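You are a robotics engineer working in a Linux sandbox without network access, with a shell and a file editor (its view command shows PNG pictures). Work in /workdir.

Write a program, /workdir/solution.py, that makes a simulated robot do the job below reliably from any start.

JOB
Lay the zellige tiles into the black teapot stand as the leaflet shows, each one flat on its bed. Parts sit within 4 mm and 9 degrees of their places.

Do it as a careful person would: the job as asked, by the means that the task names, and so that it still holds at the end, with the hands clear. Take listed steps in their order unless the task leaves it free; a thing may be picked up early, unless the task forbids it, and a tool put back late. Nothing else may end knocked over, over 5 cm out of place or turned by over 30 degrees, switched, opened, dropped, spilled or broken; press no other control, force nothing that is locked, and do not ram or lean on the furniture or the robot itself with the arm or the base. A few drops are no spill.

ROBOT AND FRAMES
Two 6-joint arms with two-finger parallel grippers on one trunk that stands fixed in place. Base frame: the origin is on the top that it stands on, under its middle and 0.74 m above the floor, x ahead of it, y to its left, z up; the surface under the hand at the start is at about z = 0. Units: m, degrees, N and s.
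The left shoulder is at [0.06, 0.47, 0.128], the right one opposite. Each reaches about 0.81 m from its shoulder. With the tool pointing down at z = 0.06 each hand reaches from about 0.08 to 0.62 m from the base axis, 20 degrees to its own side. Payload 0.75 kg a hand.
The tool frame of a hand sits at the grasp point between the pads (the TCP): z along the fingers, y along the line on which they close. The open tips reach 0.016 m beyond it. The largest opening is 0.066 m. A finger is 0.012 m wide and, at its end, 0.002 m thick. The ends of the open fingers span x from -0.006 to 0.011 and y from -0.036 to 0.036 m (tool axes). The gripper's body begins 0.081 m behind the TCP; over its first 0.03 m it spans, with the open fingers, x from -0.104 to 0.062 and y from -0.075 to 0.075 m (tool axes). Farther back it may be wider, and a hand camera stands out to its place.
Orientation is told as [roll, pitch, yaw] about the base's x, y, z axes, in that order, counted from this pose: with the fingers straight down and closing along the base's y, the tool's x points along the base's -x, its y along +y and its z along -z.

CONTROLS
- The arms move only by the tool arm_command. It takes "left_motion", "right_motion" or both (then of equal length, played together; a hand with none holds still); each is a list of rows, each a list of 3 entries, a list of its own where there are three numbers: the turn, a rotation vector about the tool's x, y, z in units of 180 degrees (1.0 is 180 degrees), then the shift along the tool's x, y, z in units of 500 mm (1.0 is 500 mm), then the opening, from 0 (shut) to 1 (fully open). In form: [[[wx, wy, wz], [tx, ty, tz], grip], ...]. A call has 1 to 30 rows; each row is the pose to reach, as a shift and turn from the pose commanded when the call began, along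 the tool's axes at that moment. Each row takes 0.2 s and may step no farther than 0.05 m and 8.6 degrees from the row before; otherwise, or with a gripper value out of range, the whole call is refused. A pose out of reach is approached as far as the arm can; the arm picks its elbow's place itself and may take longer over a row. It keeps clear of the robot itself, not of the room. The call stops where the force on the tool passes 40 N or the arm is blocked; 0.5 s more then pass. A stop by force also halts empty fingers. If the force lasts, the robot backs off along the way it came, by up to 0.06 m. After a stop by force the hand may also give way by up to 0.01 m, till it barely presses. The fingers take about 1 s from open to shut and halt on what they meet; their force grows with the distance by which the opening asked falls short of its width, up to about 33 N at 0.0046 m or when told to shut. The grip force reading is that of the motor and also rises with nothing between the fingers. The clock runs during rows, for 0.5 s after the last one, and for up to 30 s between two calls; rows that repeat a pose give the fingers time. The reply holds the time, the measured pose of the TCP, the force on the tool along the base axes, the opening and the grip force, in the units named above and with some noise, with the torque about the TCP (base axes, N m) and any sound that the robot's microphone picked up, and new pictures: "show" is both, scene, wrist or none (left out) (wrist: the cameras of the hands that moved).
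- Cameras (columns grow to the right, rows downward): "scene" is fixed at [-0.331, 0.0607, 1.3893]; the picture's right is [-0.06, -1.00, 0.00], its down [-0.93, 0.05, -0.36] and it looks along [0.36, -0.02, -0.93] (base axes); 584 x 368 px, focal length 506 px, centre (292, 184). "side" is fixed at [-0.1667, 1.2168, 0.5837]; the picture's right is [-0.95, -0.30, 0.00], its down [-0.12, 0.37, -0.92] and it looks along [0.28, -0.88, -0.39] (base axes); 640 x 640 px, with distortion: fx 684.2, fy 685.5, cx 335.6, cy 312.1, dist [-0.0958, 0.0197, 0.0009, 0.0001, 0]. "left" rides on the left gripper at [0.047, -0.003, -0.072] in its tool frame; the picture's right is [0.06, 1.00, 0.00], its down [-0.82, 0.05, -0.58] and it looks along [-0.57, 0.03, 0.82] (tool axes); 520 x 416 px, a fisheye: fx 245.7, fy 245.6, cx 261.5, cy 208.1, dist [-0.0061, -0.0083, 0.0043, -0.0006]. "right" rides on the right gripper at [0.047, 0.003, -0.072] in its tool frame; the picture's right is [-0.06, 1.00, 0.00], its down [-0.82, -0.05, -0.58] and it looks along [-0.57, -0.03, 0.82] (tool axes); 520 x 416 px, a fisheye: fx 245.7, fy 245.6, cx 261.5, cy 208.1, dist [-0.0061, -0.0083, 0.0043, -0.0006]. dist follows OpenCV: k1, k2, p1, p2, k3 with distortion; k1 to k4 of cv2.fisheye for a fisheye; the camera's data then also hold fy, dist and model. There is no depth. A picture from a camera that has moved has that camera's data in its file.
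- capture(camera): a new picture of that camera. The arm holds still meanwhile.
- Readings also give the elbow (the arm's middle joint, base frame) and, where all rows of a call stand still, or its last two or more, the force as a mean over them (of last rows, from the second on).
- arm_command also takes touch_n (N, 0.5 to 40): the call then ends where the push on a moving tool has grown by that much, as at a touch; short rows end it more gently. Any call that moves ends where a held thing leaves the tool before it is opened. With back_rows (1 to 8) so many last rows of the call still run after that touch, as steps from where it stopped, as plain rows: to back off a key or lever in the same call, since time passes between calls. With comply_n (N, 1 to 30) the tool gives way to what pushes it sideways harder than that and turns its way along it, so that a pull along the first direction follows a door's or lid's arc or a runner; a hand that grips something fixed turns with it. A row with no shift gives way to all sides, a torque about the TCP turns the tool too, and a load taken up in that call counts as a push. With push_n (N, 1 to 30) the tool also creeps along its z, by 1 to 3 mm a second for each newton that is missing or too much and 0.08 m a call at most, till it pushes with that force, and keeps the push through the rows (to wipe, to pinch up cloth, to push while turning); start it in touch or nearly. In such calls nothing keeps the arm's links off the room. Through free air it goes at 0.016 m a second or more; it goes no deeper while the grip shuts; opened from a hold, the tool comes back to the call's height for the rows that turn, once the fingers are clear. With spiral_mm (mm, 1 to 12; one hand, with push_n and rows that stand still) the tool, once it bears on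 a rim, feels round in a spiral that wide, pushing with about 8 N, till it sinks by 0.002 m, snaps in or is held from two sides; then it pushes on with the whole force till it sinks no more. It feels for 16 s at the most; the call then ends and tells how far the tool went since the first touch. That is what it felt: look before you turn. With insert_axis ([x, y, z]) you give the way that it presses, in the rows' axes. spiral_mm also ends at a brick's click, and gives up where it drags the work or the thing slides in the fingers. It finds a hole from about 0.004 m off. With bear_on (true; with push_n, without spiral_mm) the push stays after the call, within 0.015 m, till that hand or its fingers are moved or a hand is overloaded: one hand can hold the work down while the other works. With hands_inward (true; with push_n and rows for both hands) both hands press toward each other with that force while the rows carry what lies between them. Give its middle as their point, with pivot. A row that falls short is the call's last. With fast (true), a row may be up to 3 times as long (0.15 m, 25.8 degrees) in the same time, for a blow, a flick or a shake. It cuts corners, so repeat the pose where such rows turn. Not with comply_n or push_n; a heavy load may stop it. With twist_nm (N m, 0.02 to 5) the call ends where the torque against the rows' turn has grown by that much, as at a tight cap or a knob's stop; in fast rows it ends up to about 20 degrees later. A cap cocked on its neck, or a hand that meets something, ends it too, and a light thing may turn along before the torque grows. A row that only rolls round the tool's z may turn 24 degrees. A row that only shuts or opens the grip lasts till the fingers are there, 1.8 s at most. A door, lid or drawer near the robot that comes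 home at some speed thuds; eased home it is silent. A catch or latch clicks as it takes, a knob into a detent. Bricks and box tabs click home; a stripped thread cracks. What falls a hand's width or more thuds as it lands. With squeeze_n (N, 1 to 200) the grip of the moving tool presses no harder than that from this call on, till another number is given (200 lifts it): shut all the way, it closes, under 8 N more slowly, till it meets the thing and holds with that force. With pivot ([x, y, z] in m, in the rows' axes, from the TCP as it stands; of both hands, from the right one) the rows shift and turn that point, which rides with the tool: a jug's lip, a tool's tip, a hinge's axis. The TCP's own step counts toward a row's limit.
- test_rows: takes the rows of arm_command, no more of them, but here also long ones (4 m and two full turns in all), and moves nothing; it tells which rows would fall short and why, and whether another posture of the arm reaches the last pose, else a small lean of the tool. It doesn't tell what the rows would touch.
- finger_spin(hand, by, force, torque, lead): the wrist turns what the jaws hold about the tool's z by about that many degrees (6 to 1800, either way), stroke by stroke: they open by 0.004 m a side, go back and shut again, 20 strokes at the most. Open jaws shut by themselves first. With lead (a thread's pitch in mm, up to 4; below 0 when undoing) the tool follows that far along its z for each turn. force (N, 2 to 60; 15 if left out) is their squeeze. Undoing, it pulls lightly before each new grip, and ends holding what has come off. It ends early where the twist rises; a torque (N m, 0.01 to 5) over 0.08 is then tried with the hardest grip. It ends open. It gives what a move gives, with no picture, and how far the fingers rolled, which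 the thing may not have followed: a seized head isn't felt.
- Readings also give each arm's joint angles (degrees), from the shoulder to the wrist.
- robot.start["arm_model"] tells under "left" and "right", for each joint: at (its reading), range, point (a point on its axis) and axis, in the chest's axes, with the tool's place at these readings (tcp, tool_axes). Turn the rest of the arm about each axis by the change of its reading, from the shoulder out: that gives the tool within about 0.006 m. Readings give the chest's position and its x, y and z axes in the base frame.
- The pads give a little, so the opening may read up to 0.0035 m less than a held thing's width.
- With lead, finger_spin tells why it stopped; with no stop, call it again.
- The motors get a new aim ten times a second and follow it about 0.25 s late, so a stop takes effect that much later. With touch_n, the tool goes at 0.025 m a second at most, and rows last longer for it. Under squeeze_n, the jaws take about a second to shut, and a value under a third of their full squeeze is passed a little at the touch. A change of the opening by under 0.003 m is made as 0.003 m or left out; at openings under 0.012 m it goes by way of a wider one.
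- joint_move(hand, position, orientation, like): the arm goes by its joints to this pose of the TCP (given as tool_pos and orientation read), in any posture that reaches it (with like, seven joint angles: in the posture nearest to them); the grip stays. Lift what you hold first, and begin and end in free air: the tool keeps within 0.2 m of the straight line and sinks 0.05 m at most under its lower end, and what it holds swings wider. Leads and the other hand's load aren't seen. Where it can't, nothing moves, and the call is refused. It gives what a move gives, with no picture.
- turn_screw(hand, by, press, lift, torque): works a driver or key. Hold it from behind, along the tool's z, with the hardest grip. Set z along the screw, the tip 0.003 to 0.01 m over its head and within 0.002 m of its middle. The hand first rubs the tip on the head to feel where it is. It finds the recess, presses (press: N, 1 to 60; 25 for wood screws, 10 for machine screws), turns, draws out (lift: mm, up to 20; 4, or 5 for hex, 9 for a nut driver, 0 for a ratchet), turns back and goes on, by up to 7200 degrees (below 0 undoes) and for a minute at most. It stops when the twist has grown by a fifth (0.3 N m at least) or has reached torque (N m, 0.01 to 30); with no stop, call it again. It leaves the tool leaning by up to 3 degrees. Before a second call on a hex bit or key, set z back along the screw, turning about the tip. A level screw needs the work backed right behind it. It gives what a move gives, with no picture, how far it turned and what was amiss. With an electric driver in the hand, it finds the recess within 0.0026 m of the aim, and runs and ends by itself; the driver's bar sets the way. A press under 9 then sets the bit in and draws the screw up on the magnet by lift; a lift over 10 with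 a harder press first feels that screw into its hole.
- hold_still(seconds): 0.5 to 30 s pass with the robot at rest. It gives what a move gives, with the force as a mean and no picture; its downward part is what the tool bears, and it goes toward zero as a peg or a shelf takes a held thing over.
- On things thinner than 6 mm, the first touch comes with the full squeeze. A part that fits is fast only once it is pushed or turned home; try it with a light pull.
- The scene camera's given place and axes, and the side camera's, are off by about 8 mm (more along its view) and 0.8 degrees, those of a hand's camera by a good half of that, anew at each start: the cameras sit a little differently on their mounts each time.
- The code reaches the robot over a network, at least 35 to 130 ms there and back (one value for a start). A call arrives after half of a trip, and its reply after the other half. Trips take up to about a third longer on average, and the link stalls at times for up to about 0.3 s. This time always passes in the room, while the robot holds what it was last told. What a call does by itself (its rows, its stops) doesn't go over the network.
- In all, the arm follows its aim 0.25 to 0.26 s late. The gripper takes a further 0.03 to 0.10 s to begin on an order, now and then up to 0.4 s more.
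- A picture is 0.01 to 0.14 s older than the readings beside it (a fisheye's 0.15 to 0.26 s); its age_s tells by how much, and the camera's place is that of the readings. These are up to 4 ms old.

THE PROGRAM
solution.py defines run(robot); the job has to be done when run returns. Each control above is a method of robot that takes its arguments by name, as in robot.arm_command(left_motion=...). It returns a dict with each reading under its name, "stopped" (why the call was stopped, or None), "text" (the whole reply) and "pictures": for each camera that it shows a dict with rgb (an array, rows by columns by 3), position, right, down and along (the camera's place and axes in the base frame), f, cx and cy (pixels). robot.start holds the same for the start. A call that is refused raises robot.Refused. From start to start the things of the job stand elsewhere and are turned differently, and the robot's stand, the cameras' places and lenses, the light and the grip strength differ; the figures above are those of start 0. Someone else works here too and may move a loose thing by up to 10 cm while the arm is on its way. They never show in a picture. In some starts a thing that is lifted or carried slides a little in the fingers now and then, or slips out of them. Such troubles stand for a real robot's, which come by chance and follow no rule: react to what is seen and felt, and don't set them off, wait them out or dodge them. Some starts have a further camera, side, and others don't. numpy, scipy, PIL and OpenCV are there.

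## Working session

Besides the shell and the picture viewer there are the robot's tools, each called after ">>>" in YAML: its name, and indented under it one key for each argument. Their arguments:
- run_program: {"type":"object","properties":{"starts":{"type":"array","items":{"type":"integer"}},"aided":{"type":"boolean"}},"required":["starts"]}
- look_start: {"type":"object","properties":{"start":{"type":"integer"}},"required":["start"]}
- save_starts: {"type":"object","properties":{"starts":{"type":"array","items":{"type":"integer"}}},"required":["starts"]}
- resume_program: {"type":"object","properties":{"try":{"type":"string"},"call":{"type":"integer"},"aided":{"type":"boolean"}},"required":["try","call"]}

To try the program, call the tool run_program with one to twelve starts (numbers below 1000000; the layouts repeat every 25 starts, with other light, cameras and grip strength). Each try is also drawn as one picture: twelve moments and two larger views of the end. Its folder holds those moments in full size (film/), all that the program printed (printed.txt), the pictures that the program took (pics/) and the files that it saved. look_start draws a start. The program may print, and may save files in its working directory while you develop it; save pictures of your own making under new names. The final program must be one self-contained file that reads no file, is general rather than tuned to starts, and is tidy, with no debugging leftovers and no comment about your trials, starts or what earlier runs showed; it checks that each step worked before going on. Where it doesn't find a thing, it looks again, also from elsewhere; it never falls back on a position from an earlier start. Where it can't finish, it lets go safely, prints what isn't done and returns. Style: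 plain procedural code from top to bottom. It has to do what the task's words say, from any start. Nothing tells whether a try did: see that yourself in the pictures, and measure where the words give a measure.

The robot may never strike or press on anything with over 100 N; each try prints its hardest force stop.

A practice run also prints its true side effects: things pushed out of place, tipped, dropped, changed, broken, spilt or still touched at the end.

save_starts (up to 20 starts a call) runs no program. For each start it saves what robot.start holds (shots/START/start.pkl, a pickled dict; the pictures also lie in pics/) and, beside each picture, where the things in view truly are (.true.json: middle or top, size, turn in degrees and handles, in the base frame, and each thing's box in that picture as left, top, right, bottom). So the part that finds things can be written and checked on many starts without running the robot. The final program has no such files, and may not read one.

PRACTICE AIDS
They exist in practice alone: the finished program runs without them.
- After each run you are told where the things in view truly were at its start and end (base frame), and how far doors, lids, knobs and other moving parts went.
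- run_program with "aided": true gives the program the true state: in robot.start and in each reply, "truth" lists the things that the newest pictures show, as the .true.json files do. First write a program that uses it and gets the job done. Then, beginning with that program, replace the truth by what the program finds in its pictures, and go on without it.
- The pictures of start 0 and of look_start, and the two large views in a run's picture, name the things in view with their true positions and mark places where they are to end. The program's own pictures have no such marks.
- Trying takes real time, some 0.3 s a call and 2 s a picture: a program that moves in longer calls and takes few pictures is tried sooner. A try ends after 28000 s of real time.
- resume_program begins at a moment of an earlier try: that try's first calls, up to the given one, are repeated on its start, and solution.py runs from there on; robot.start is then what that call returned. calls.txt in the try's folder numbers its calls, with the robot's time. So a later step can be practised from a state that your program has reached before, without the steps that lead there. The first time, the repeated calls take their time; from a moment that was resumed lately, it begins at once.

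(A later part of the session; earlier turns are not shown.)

```bash
cd /workdir; ls; ls dev; wc -l dev/p*.py; cat dev/p0_head.py dev/p1_shapes.py
```

```text
dev
pics
runs
shots
solution.py
start0
an1.py
an2.py
an3.py
an4.py
an5.py
an6.py
an7.py
ba1.pkl
ba1.py
ba1g.pkl
ba2.py
cal1.pkl
cal1.py
cal2.pkl
cal2.py
dl.py
e1.py
e2.py
e3.py
e4.py
e5.py
e6.py
e7.py
exp_base.py
fing.pkl
fing.py
fing2.py
fit1.py
fit2.py
kin.py
lf1.py
lib.py
m.py
m_scene0.png
m_scene1.png
mont.py
p0_head.py
p1_shapes.py
p2_vision.py
p3_arms.py
rect.py
t.py
t1.py
t2.py
v.png
v2.png
z1.py
   73 dev/p0_head.py
   35 dev/p1_shapes.py
  253 dev/p2_vision.py
  146 dev/p3_arms.py
  507 total
"""Lays the zellige tiles into the teapot stand in the leaflet's order: star, blue, green, white."""
import itertools
from types import SimpleNamespace

import cv2
import numpy as np
from scipy.ndimage import map_coordinates
from scipy.optimize import least_squares
from scipy.spatial.transform import Rotation

DEG = np.pi / 180
MM = 0.001
EIGHTH = 45 * DEG


# ---------------------------------------------------------------- poses

def frame(position=(0, 0, 0), turn=(0, 0, 0)):
    T = np.eye(4)
    T[:3, :3] = Rotation.from_rotvec(turn).as_matrix()
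    T[:3, 3] = position
    return T


def flat(x, y, z, yaw):
    return frame((x, y, z), (0, 0, yaw))


def inv(T):
    return np.linalg.inv(T)


def apply(T, points):
    return np.asarray(points, float) @ T[:3, :3].T + T[:3, 3]


def turn_of(T):
    return Rotation.from_matrix(T[:3, :3]).as_rotvec()


def twist_of(T):
    return np.r_[T[:3, 3], turn_of(T)]


def yaw_of(T):
    return np.arctan2(T[1, 0], T[0, 0])


def tilt_of(T):
    return np.arccos(np.clip(T[2, 2], -1, 1))


def wrap(angle, period=2 * np.pi):
    return (angle + period / 2) % period - period / 2


def polar(radius, angle):
    return np.stack([radius * np.cos(angle), radius * np.sin(angle)], -1)


def at_height(points, z):
    points = np.asarray(points, float)
    return np.concatenate([points, np.full(points.shape[:-1] + (1,), z)], -1)


def shifted(T, x=0.0, y=0.0, z=0.0):
    return frame((x, y, z)) @ T


def gap(A, B):
    """Horizontal distance between two poses."""
    return np.hypot(*(A[:2, 3] - B[:2, 3]))


# ---------------------------------------------------------------- the stand, the tiles and the fingers

STAND_RADIUS, RIM_Z, BED_Z = 104 * MM, 26 * MM, 18 * MM
THICK, GLAZE = 16 * MM, 8 * MM
TOP_Z = BED_Z + THICK


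def star_outline(tip):
    return polar(np.tile([tip, tip * 0.76537], 8), np.arange(16) * EIGHTH / 2)


def petal_outline(length, width):
    a, b = length / 2, width / 2
    return np.array([(a, 0), (a - b, b), (0.41421 * b - a, b), (-a, 0), (0.41421 * b - a, -b), (a - b, -b)])


def diamond_outline(length):
    return np.array([(1, 0), (0, 0.41421), (-1, 0), (0, -0.41421)]) * length / 2


RECESS = polar(np.tile([89.2, 61.8, 72.6, 61.8], 8) * MM, np.arange(32) * EIGHTH / 4)
OUTLINE = {"star": star_outline(30 * MM), "blue": petal_outline(45 * MM, 22 * MM),
           "green": petal_outline(45 * MM, 22 * MM), "white": diamond_outline(51 * MM)}
SYMMETRY = {"star": EIGHTH, "blue": 2 * np.pi, "green": 2 * np.pi, "white": np.pi}
# Mixes of red, green and blue in which a thing stands out from whatever may lie beside it.
CONTRAST = {"star": (0.3, 0.7, -1.0), "blue": (-0.7, -0.3, 1.0), "green": (-0.8, 1.0, -0.2), "white": (0.0, 0.4, 0.6),
            "bed": (0.35, 0.35, 0.3), "rim": (-0.8, -0.2, 0.0)}

# Corners of the finger on the tool's +y side, with y counted from half the opening.
TIP_X, TIP_Z = 3 * MM, 15.7 * MM
TIP_FRONT, TIP_REAR = np.array([7.85, 0, 15.7]) * MM, np.array([-1.85, 0, 15.7]) * MM
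TIP_OUTER, BACK_OUTER = np.array([7.85, 2.06, 15.7]) * MM, np.array([14.0, 14.93, -14.6]) * MM
ROOT_REAR, KNUCKLE = np.array([-23.7, 6.03, -44.6]) * MM, np.array([24.0, 0.0, -36.0]) * MM
```

```bash
cd /workdir; cat dev/p2_vision.py
```

```text
# ---------------------------------------------------------------- cameras and outline fitting

def given_pose(picture):
    u, _, v = np.linalg.svd(np.array([picture["right"], picture["down"], picture["along"]], float).T)
    T = frame(picture["position"])
    T[:3, :3] = u @ v
    return T


def make_view(picture, pose):
    """A picture with its lens, the best known pose of its camera, and the pixels that show the table."""
    rgb = cv2.GaussianBlur(np.asarray(picture["rgb"], np.float32), (0, 0), 0.6)
    view = SimpleNamespace(rgb=rgb, pose=pose, fisheye=picture.get("model") == "fisheye", dist=picture.get("dist"),
                           focal=np.array([picture["f"], picture.get("fy", picture["f"])]),
                           centre=np.array([picture["cx"], picture["cy"]]), clear=np.zeros(rgb.shape[:2], np.uint8))
    view.clear[2:-2, 2:-2] = 1
    if view.fisheye:
        rows, cols = np.indices(view.clear.shape)
        view.clear[np.hypot(cols - view.centre[0], rows - view.centre[1]) > 1.05 * view.focal[0]] = 0
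    return view


def project(view, points):
    c = (np.asarray(points, float) - view.pose[:3, 3]) @ view.pose[:3, :3]
    r = np.hypot(c[..., 0], c[..., 1]) + 1e-12
    if view.fisheye:
        angle = np.arctan2(r, c[..., 2])
        scale = angle * np.polyval(np.r_[view.dist[::-1], 1], angle ** 2) / r
    else:
        scale = 1 / np.maximum(c[..., 2], 1e-6)
    return view.centre + view.focal * c[..., :2] * scale[..., None]


def is_clear(view, pixels):
    at = np.clip(np.round(pixels), 0, np.array(view.clear.shape[::-1]) - 1).astype(int)
    return view.clear[at[..., 1], at[..., 0]] > 0


def cover(view, corners, margin):
    """Marks the pixels that a polygon in space takes up as not clear."""
    border = np.concatenate([np.linspace(a, b, 12) for a, b in zip(corners, np.roll(corners, -1, 0))])
    pixels = np.round(project(view, border)).astype(np.int32)
    cv2.fillPoly(view.clear, [pixels], 0)
    cv2.polylines(view.clear, [pixels], True, 0, 2 * margin + 1)


def cover_fingers(view, tool, opening):
    far = np.array([0, 0.2, 0])
    for corners in ([TIP_FRONT, TIP_OUTER, 1.6 * BACK_OUTER - 0.6 * TIP_OUTER, ROOT_REAR, TIP_REAR],
                    [KNUCKLE, KNUCKLE + far, ROOT_REAR + far, ROOT_REAR],
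                    [ROOT_REAR, ROOT_REAR + far, (-0.1, 0.2, -0.1), (-0.03, 0.003, -0.1)]):
        for side in (1, -1):
            cover(view, apply(tool, (np.array(corners) + (0, opening / 2, 0)) * (1, side, 1)), 2)


def covered_by_tile(view, kind, pose):
    """A copy of the view without the pixels of a tile."""
    view = SimpleNamespace(**{**vars(view), "clear": view.clear.copy()})
    top, bottom = (apply(pose, at_height(OUTLINE[kind], z)) for z in (0, -THICK))
    cover(view, top, 3)
    for i in range(len(top)):
        cover(view, np.array([top[i - 1], top[i], bottom[i], bottom[i - 1]]), 3)
    return view


def along_outline(outline, step, margin):
    """Points on the sides of a counter-clockwise outline, with the outward normals."""
    points, normals = [], []
    for a, b in zip(outline, np.roll(outline, -1, 0)):
        length = np.linalg.norm(b - a)
        way = (b - a) / length
        s = np.linspace(margin, length - margin, max(2, round((length - 2 * margin) / step) + 1))
        points.append(a + s[:, None] * way)
        normals.append(np.tile([way[1], -way[0], 0.0], (len(s), 1)))
    return np.concatenate(points), np.concatenate(normals)


def edge_set(points, normals, mix, weight=1.0):
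    """One row for each edge point: place, direction of the edge, way out of the thing, colour mix, weight."""
    n = len(points)
    return np.c_[points, np.cross((0, 0, 1), normals), normals, np.tile(mix, (n, 1)), np.full(n, weight)]


def moved_edges(T, edges):
    return np.c_[apply(T, edges[:, :3]), edges[:, 3:6] @ T[:3, :3].T, edges[:, 6:9] @ T[:3, :3].T, edges[:, 9:]]


def find_edges(view, edges, reach):
    """Seeks each edge across its line in the picture; gives the pixel, the normal there and a weight."""
    pixels = project(view, edges[:, :3])
    way = project(view, edges[:, :3] + 1e-4 * edges[:, 3:6]) - pixels
    way /= np.linalg.norm(way, axis=1, keepdims=True)
    normal = np.c_[way[:, 1], -way[:, 0]]
    normal *= np.sign(np.sum((project(view, edges[:, :3] + 1e-4 * edges[:, 6:9]) - pixels) * normal, 1))[:, None]
    steps = np.arange(-np.ceil(2 * reach) - 3, np.ceil(2 * reach) + 4) / 2
    spots = pixels[:, None, None] + normal[:, None, None] * steps[:, None] + way[:, None, None] * np.array([-1, 0, 1])[:, None, None]
    profile = sum(edges[:, 9 + c, None] * map_coordinates(view.rgb[..., c], (spots[..., 1], spots[..., 0]), order=1).mean(1)
                  for c in range(3))
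    fall, steps = profile[:, :-4] - profile[:, 4:], steps[2:-2]
    best = 1 + np.argmax(fall[:, 1:-1] * (1 - 0.4 * (steps[1:-1] / reach) ** 2), 1)
    rows = np.arange(len(best))
    for _ in range(2):
        best = np.clip(best + np.argmax([fall[rows, best + k] for k in (-1, 0, 1)], 0) - 1, 1, len(steps) - 2)
    a, b, c = (fall[rows, best + k] for k in (-1, 0, 1))
    offset = steps[best] + 0.25 * np.clip((a - c) / np.minimum(a - 2 * b + c, -1e-9), -1, 1)
    found = pixels + normal * offset[:, None]
    usable = is_clear(view, pixels)
    strength = np.clip((b - 4) / 10, 0, 1) * (b >= a) * (b >= c) * is_clear(view, found)
    return found, normal, strength * usable, usable


def fit_pose(view, edges_at, pose, spread, reaches, prior=None):
    """Moves a rigid thing until its edges lie on those in the picture.

    edges_at(eye) gives the edges to be seen from a point, both in the thing's frame; spread is how far the pose may be
    off the prior along and about its own axes. Also tells which share of the edge points in view match, and how many.
    """
    prior = pose if prior is None else prior
    share = count = 0
    for reach in reaches:
        edges = edges_at(apply(inv(pose), view.pose[:3, 3]))
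        if len(edges) < 6:
            return pose, 0, 0
        found, normal, strength, usable = find_edges(view, moved_edges(pose, edges), reach)
        points = edges[:, :3]
        for scale in np.geomspace(max(reach / 2, 0.5), max(reach / 6, 0.3), 4):
            pixels = project(view, apply(pose, points))
            miss = np.sum((found - pixels) * normal, 1)
            slope = np.stack([np.sum((project(view, apply(pose, points + 1e-5 * e)) - pixels) * normal, 1) / 1e-5
                              for e in np.eye(3)], 1)
            J = np.c_[slope, np.cross(points, slope)]
            weight = edges[:, 12] * strength / (1 + (miss / scale) ** 2) ** 2 / (2 * scale) ** 2
            pull = 1 / np.square(spread)
            step = np.linalg.solve(J.T @ (J * weight[:, None]) + np.diag(pull),
                                   J.T @ (weight * miss) + pull * twist_of(inv(pose) @ prior))
            pose = pose @ frame(step[:3], step[3:])
        count = np.sum((np.abs(miss) < 0.8) & (strength > 0.2))
        share = count / max(usable.sum(), 1)
    return pose, share, count


def tile_edges(kind, eye, focal=246):
    """The border of a tile's glaze as seen from the eye. A tile's frame sits in the middle of its top."""
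    points, normals = along_outline(OUTLINE[kind], 1.2 * MM, 1.5 * MM)
    top, seam = at_height(points, 0), at_height(points, -GLAZE)
    facing = np.sum((eye - top) * normals, 1)
    band = focal * GLAZE * facing / np.sum((eye - top) ** 2, 1)
    return np.concatenate([edge_set(top[band < 0.4], normals[band < 0.4], CONTRAST[kind]),
                           edge_set(seam[band > 3], normals[band > 3], CONTRAST[kind], 0.5)])


def height_map(laid):
    """Heights over the stand, in its frame, at 0.5 mm a cell."""
    heights = np.zeros((480, 480), np.float32)
    shapes = [(polar(STAND_RADIUS, np.arange(90) * 4 * DEG), RIM_Z), (RECESS, BED_Z)]
    shapes += [(apply(pose, at_height(OUTLINE[kind], 0))[:, :2], pose[2, 3]) for kind, pose in laid]
    for outline, z in shapes:
        cv2.fillPoly(heights, [np.round((outline * 2000 + 240) * 8).astype(np.int32)], float(z), shift=3)
    return heights


def height_at(heights, points):
    cell = np.clip(np.round(points[..., :2] * 2000 + 240), 0, 479).astype(int)
    return heights[cell[..., 1], cell[..., 0]]


def in_sight(heights, points, eye):
    rise = np.arange(1.5, 19, 0.75)[:, None] * MM
    path = points + (eye - points) * (rise / (eye[2] - points[:, 2]))[..., None]
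    return np.all(height_at(heights, path) < path[..., 2], 0)


def ring_edges(eye):
    ring = at_height(polar(1.0, np.arange(240) * 1.5 * DEG), 0)
    ring = ring[ring @ eye < STAND_RADIUS]
    return edge_set(ring * STAND_RADIUS + (0, 0, RIM_Z), ring, CONTRAST["rim"])


def stand_edges(laid, heights, eye):
    """The edges of the stand and of the tiles in it as seen from the eye, in the stand's frame."""
    outer = ring_edges(eye)
    points, normals = along_outline(RECESS, 1.5 * MM, 2 * MM)
    wall_shows = np.sum((eye[:2] - points) * normals[:, :2], 1) < 0
    points = np.c_[points, np.where(wall_shows, BED_Z, RIM_Z)]
    beside = points - 2 * MM * normals
    behind = beside + (beside - eye) * ((beside[:, 2] - BED_Z) / (eye[2] - beside[:, 2]))[:, None]
    bare = (height_at(heights, behind - 3 * MM * normals) < BED_Z + MM) & in_sight(heights, behind, eye)
    sets = [outer[in_sight(heights, outer[:, :3] - 2 * MM * outer[:, 6:9], eye)],
            edge_set(points[bare], normals[bare], CONTRAST["bed"])]
    for kind, pose in laid:
        edges = moved_edges(pose, tile_edges(kind, apply(inv(pose), eye)))
        edges[:, 12] *= 0.3
        sets.append(edges[in_sight(heights, edges[:, :3] + 0.7 * MM * edges[:, 6:9], eye)])
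    return np.concatenate(sets)


def finger_edges(opening):
    sets = []
    for a, b, span, count, out in ((TIP_OUTER, BACK_OUTER, (0.03, 0.75), 24, (1, 0.3, 0.5)),
                                   (TIP_FRONT, TIP_REAR, (0.15, 0.85), 8, (0, -1, 0)),
                                   (TIP_REAR, ROOT_REAR, (0.03, 0.9), 30, (0, -1, 0))):
        points = a + np.linspace(*span, count)[:, None] * (b - a) + (0, opening / 2, 0)
        for side in (1, -1):
            rest = np.r_[(b - a) / np.linalg.norm(b - a) * (1, side, 1), np.multiply(out, (1, side, 1)), CONTRAST["rim"], 1]
            sets.append(np.c_[points * (1, side, 1), np.tile(rest, (count, 1))])
    return np.concatenate(sets)


def find_mount(picture, nominal, opening):
    """Where the hand's camera truly sits, from the outline of the open fingers, and how well that matched."""
    view = make_view(picture, np.eye(4))
    edges = finger_edges(opening)
    shifts = np.array(list(itertools.product(np.arange(-15, 16), np.arange(-10, 11), np.arange(-14, 15, 2)))) * MM
    view.pose = nominal
    red = cv2.GaussianBlur(np.log(view.rgb[..., 0] + 8), (0, 0), 1.2)
    inner, outer = (project(view, (edges[::2, :3] + d * edges[::2, 6:9])[None] + shifts[:, None]) for d in (-0.7 * MM, 0.7 * MM))
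    inner, outer = (map_coordinates(red, (p[..., 1], p[..., 0]), order=1) for p in (inner, outer))
    start = frame(shifts[np.argmax(np.clip(outer - inner, -0.8, 0.8).mean(1))])
    tool, share, _ = fit_pose(view, lambda eye: edges, start, [5 * MM] * 3 + [0.35 * DEG] * 3, (4, 3, 2, 1.5), np.eye(4))
    return inv(tool) @ nominal, share


def top_view(view, centre, half, cell, z):
    """The picture as a map of a level plane: colours, which cells are seen, and the cells' places."""
    x, y = (c + np.arange(-h, h + cell / 2, cell) for c, h in zip(centre, half))
    places = np.stack(np.meshgrid(x, y), -1)
    pixels = project(view, at_height(places, z)).astype(np.float32)
    return cv2.remap(view.rgb, pixels[..., 0], pixels[..., 1], cv2.INTER_LINEAR), is_clear(view, pixels), places


def seek_stand(view, centre, half):
    """The stand's rough place within a window, as a grey ring with wood round it, and how well that matched."""
    cell = 2 * MM
    rgb, seen, places = top_view(view, centre, np.add(half, 0.13), cell, RIM_Z)
    warmth = (rgb[..., 0] - rgb[..., 2]) / (rgb[..., 0] + rgb[..., 2] + 10)
    is_wood = np.clip((warmth / np.percentile(warmth[seen], 75) - 0.68) * 5, -1, 1) * seen
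    radius = np.linalg.norm(np.stack(np.meshgrid(*[np.arange(-62, 63) * cell] * 2), -1), axis=-1)
    ring = 1.0 * ((radius > STAND_RADIUS) & (radius < 0.124)) - ((radius < STAND_RADIUS) & (radius > 0.08))
    score = cv2.filter2D(is_wood.astype(np.float32), -1, ring / np.abs(ring).sum(), borderType=cv2.BORDER_CONSTANT)
    at = np.unravel_index(np.argmax(score), score.shape)
    return frame((*places[at], 0)), score[at]


def lock_on_stand(view, rough, laid):
    """The stand's pose from a rough place, at whichever turn within an eighth matches best."""
    heights = height_map(laid)
    spread = [15 * MM] * 3 + [4 * DEG] * 3
    ring, _, _ = fit_pose(view, ring_edges, rough, spread, (20, 14, 9, 6))
    fits = [fit_pose(view, lambda eye: stand_edges(laid, heights, eye), ring @ flat(0, 0, 0, yaw), spread, (9, 6, 4, 2.5, 1.5))
            for yaw in np.arange(-4, 5) * 5 * DEG]
    return max(fits, key=lambda fit: fit[2])
```

```bash
cd /workdir; cat dev/p3_arms.py; cat dev/e7.py; cat dev/dl.py
```

```text
# ---------------------------------------------------------------- the arms

SHOULDERS = {"left": np.array([0.06, 0.47, 0.128]), "right": np.array([0.06, -0.47, 0.128])}
UPPER_ARM, FOREARM, HAND, ELBOW_SET = 0.306, 0.300, 0.1997, 11.2 * DEG
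FULL_OPENING = 0.066
DOWN = np.diag([-1.0, 1.0, -1.0, 1.0])
FLANGE = np.array([[0.0, 0, 1], [0, 1, 0], [-1, 0, 0]])
FINGERTIPS = np.array([TIP_X, 0, TIP_Z])


def spin(axis, angle):
    R, i, j = np.eye(3), (axis + 1) % 3, (axis + 2) % 3
    R[i, i] = R[j, j] = np.cos(angle)
    R[j, i], R[i, j] = np.sin(angle), -np.sin(angle)
    return R


def forward(arm, q):
    """The tool's pose for the angles of waist, shoulder, elbow, forearm, wrist and tool."""
    upper = spin(2, q[0]) @ spin(1, q[1])
    fore = upper @ spin(1, q[2] - np.pi / 2)
    hand = fore @ spin(0, q[3]) @ spin(1, q[4]) @ spin(0, q[5])
    T = np.eye(4)
    T[:3, :3] = hand @ FLANGE
    T[:3, 3] = arm.shoulder + UPPER_ARM * upper[:, 2] + FOREARM * fore[:, 0] + HAND * hand[:, 0]
    return T


def inverse(arm, T):
    wrist = T[:3, 3] - HAND * T[:3, 2] - arm.shoulder
    waist = np.arctan2(wrist[1], wrist[0])
    elbow = np.arccos(np.clip((wrist @ wrist - UPPER_ARM ** 2 - FOREARM ** 2) / (2 * UPPER_ARM * FOREARM), -1, 1))
    shoulder = np.arctan2(np.hypot(*wrist[:2]), wrist[2]) - np.arctan2(FOREARM * np.sin(elbow), UPPER_ARM + FOREARM * np.cos(elbow))
    M = (spin(2, waist) @ spin(1, shoulder + elbow - np.pi / 2)).T @ T[:3, :3] @ FLANGE.T
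    return np.array([waist, shoulder, elbow, np.arctan2(M[1, 0], -M[2, 0]), np.arccos(np.clip(M[0, 0], -1, 1)),
                     np.arctan2(M[0, 1], M[0, 2])])


def tool_pose(arm):
    """Where the tool truly is: the motors' angles are off by offsets that differ from start to start."""
    return forward(arm, arm.q + arm.offsets)


def joints_for(arm, T):
    return inverse(arm, T) - arm.offsets


def tips_of(T):
    return apply(T, FINGERTIPS)


def pointing_down(x, y, z, yaw, pitch=0.0):
    """The tool's pose with the fingertips at a point; a pitch leans the hand about the line on which they close."""
    return flat(x, y, z, yaw) @ frame(turn=(0, pitch, 0)) @ DOWN @ frame(-FINGERTIPS)


def take_readings(arm, reply):
    T = frame(reply[arm.name + "_tool_pos"], Rotation.from_euler("xyz", reply[arm.name + "_orientation"], degrees=True).as_rotvec())
    arm.q, arm.opening, arm.reply = inverse(arm, T @ DOWN), reply[arm.name + "_grip_width"], reply


def make_arm(robot, name):
    """An arm's state. A joint trails its aim by one lag while it rises and by another while it falls."""
    arm = SimpleNamespace(robot=robot, name=name, shoulder=SHOULDERS[name], side=np.sign(SHOULDERS[name][1]), offsets=np.zeros(6),
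                          grip=1.0, lag_rising=np.array([-0.25, 0.5, 0.3, -0.05, -0.05, -0.3]) * DEG,
                          lag_falling=np.array([0.25, 1.5, 0.8, 0.05, 0.05, 0.3]) * DEG)
    take_readings(arm, robot.start)
    arm.mount = inv(tool_pose(arm)) @ given_pose(robot.start["pictures"][name])
    return arm


def jump(arm, q):
    """Goes to these angles by the joints; from then on the commanded pose is known."""
    T = forward(arm, q)
    like = np.insert(q + np.array([0, -ELBOW_SET, ELBOW_SET, 0, 0, 0]), 2, 0) * np.sign(arm.axes)
    take_readings(arm, arm.robot.joint_move(hand=arm.name, position=T[:3, 3].tolist(), like=(like / DEG).tolist(),
                                            orientation=Rotation.from_matrix((T @ DOWN)[:3, :3]).as_euler("xyz", degrees=True).tolist()))
    arm.aim = q


def play(arm, aims, **options):
    """Sends joint aims as rows, each relative to the last commanded pose."""
    before = arm.q
    for first in range(0, len(aims), 30):
        steps = [inv(forward(arm, arm.aim)) @ forward(arm, q) for q in aims[first:first + 30]]
        rows = [[(turn_of(T) / np.pi).tolist(), (T[:3, 3] / 0.5).tolist(), float(arm.grip)] for T in steps]
        take_readings(arm, arm.robot.arm_command(**{arm.name + "_motion": rows}, **options))
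        arm.aim = aims[first:first + 30][-1]
        if arm.reply["stopped"]:
            raise Interrupted(arm.reply["stopped"])
    lag = np.clip(arm.q - arm.aim, np.array([-0.45, -0.1, -0.1, -0.1, -0.1, -0.5]) * DEG, np.array([0.45, 2.4, 1.5, 0.1, 0.1, 0.5]) * DEG)
    arm.lag_rising += 0.25 * (arm.q - before > 0.15 * DEG) * (lag - arm.lag_rising)
    arm.lag_falling += 0.25 * (before - arm.q > 0.15 * DEG) * (lag - arm.lag_falling)


def aim_for(arm, q):
    """The aim that brings the joints to these angles in spite of their friction."""
    way, lag = q - arm.q, arm.q - arm.aim
    return q - np.select([way > 1e-4, way < -1e-4], [np.minimum(lag, arm.lag_rising), np.maximum(lag, arm.lag_falling)], lag)


def rows_between(arm, a, b, step):
    A, B = forward(arm, a), forward(arm, b)
    swing = max(np.linalg.norm(B[:3, 3] - A[:3, 3]), 0.45 * np.abs(b - a)[:3].max()) / step
    return np.linspace(a, b, 1 + max(1, int(np.ceil(max(swing, np.abs(b - a).sum() / (8 * DEG))))))[1:]


def pose_error(T, goal):
    """How far the fingertips have to shift and the tool has to turn, in the base's axes."""
    return np.r_[tips_of(goal) - tips_of(T), turn_of(goal @ inv(T))]


def fine_joints(arm, goal):
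    """Angles for a short way. The big joints, which stick, stay put where the wrist can do it by leaning a little."""
    here = tool_pose(arm)
    scale = np.array([0.2 * MM, 0.2 * MM, 0.8 * MM, 0.7 * DEG, 0.7 * DEG, 0.3 * DEG])
    J = np.stack([pose_error(here, forward(arm, arm.q + arm.offsets + 1e-5 * e)) / 1e-5 / scale for e in np.eye(6)], 1)
    error = pose_error(here, goal) / scale
    options = []
    for used in itertools.product((0, 1), repeat=5):
        used = np.array(used + (1,))
        step = np.linalg.lstsq(J * used, error, rcond=None)[0] * used
        options.append((np.sum((error - J @ step) ** 2) + used @ (1.2, 1.5, 1.5, 0.7, 0.7, 0), step))
    step = min(options, key=lambda option: option[0])[1]
    step[5] *= abs(step[5]) > 0.25 * DEG
    return arm.q + step


def nudge(arm, goal, **options):
    play(arm, rows_between(arm, arm.aim, aim_for(arm, fine_joints(arm, goal)), 10 * MM), **options)


def is_near(T, goal, across, up):
    error = pose_error(T, goal)
    return np.hypot(*error[:2]) < across and abs(error[2]) < up and np.hypot(*error[3:5]) < 1.3 * DEG and abs(error[5]) < across / 0.035


def settle(arm, goal, across, up):
    """Nudges the tool until it is that near to the goal."""
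    for _ in range(12):
        if is_near(tool_pose(arm), goal, across, up):
            return True
        nudge(arm, goal)
    return False
import pickle
class Interrupted(Exception): pass
def run(robot):
    rng=np.random.default_rng(2); LOG=[]
    arms=[make_arm(robot,n) for n in ('right','left')]
    for a in arms:
        a.axes=np.array([a.side*-1,1,1,1,-a.side,1,-a.side])
        jump(a,joints_for(a,pointing_down(0.33,0.42*a.side,0.2,0))); print(a.q/DEG,a.reply[a.name+'_joint angles'])
    for a in arms:
        for k in range(14):
            az=-a.side*rng.uniform(45,70)*DEG; r=rng.uniform(0.38,0.575); xy=a.shoulder[:2]+polar(r,az); yaw=az+rng.uniform(-80,80)*DEG
            G=pointing_down(*xy,0.06,yaw)
            q=joints_for(a,shifted(G,z=0.035)); play(a,rows_between(a,a.aim,aim_for(a,q),0.03))
            for stage,(dz,across,up) in enumerate(((0.025,0.002,0.003),(0.017,0.001,0.0015),(0.009,0.0005,0.0012),(0,0.0008,0.001))):
                g=shifted(G,z=dz)
                for it in range(12):
                    e=pose_error(tool_pose(a),g); B=spin(2,az)
                    LOG.append((a.name,k,r,stage,it,np.r_[e[:3]@B*1000,e[3:]@B/DEG],a.q/DEG,a.aim/DEG,fine_joints(a,g)/DEG))
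                    if is_near(tool_pose(a),g,across,up): break
                    nudge(a,g)
            for it in range(2):
                e=pose_error(tool_pose(a),shifted(G,z=0.012)); LOG.append((a.name,k,r,4,it,np.r_[e[:3]@B*1000,e[3:]@B/DEG],a.q/DEG,a.aim/DEG,a.q/DEG))
                nudge(a,shifted(G,z=0.012))
        print(a.lag_rising/DEG,a.lag_falling/DEG)
        print(robot.test_rows(**{a.name+'_motion':[[[0,0,0],[0,0,-0.05],1],[[0,0,0],[-0.9,0,0],1]]}))
        jump(a,joints_for(a,pointing_down(0.33,0.42*a.side,0.2,0)))
    pickle.dump(LOG,open('log.pkl','wb'))
import pickle, json, time, sys, os
_d=os.path.dirname(os.path.abspath(__file__))
import glob
for _f in sorted(glob.glob(_d+'/p[0-9]_*.py')): exec(compile(open(_f).read(),_f,'exec'))
np.set_printoptions(precision=2,suppress=True,linewidth=200)
import kin
def draw(view,edges_world,sc=2,im=None,col=(0,0,255),gam=.7):
    if im is None:
        im=cv2.resize(view.rgb[:,:,::-1],None,fx=sc,fy=sc,interpolation=cv2.INTER_CUBIC); im=(255*(np.clip(im,0,255)/255.)**gam).astype(np.uint8)
        m=cv2.resize(view.clear,None,fx=sc,fy=sc,interpolation=cv2.INTER_NEAREST)
        cs,_=cv2.findContours(m,cv2.RETR_LIST,cv2.CHAIN_APPROX_NONE); cv2.drawContours(im,cs,-1,(255,255,0),1)
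    if len(edges_world):
        for u in project(view,edges_world[:,:3]):
            cv2.circle(im,tuple(int(round(v)) for v in (u+.5)*sc-.5),1 if sc>2 else 0,col,-1)
    return im
def sheet(ims,cols,name='v.png'):
    H=max(i.shape[0] for i in ims);W=max(i.shape[1] for i in ims)
    ims=[np.pad(i,((0,H-i.shape[0]),(0,W-i.shape[1]),(0,0))) for i in ims]
    while len(ims)%cols: ims.append(np.zeros_like(ims[0]))
    cv2.imwrite(_d+'/'+name,np.vstack([np.hstack(ims[i:i+cols]) for i in range(0,len(ims),cols)]))
def scatter(xs,ys,xr,yr,title='',cs=None,W=330,H=330,grid=(.5,.5)):
    im=np.full((H,W,3),255,np.uint8); X=lambda x:int((x-xr[0])/(xr[1]-xr[0])*W); Y=lambda y:int(H-(y-yr[0])/(yr[1]-yr[0])*H)
    for g in np.arange(np.ceil(xr[0]/grid[0])*grid[0],xr[1],grid[0]): cv2.line(im,(X(g),0),(X(g),H),(120,)*3 if abs(g)<1e-6 else (225,)*3)
    for g in np.arange(np.ceil(yr[0]/grid[1])*grid[1],yr[1],grid[1]): cv2.line(im,(0,Y(g)),(W,Y(g)),(120,)*3 if abs(g)<1e-6 else (225,)*3)
    pal=[(200,0,0),(0,0,220),(0,150,0),(0,160,200),(160,0,160)]
    for i,(x,y) in enumerate(zip(xs,ys)): cv2.circle(im,(X(x),Y(y)),2,pal[0 if cs is None else int(cs[i])%5],-1)
    cv2.putText(im,title,(3,14),0,.5,(0,0,0),1); cv2.rectangle(im,(0,0),(W-1,H-1),0); return im
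```

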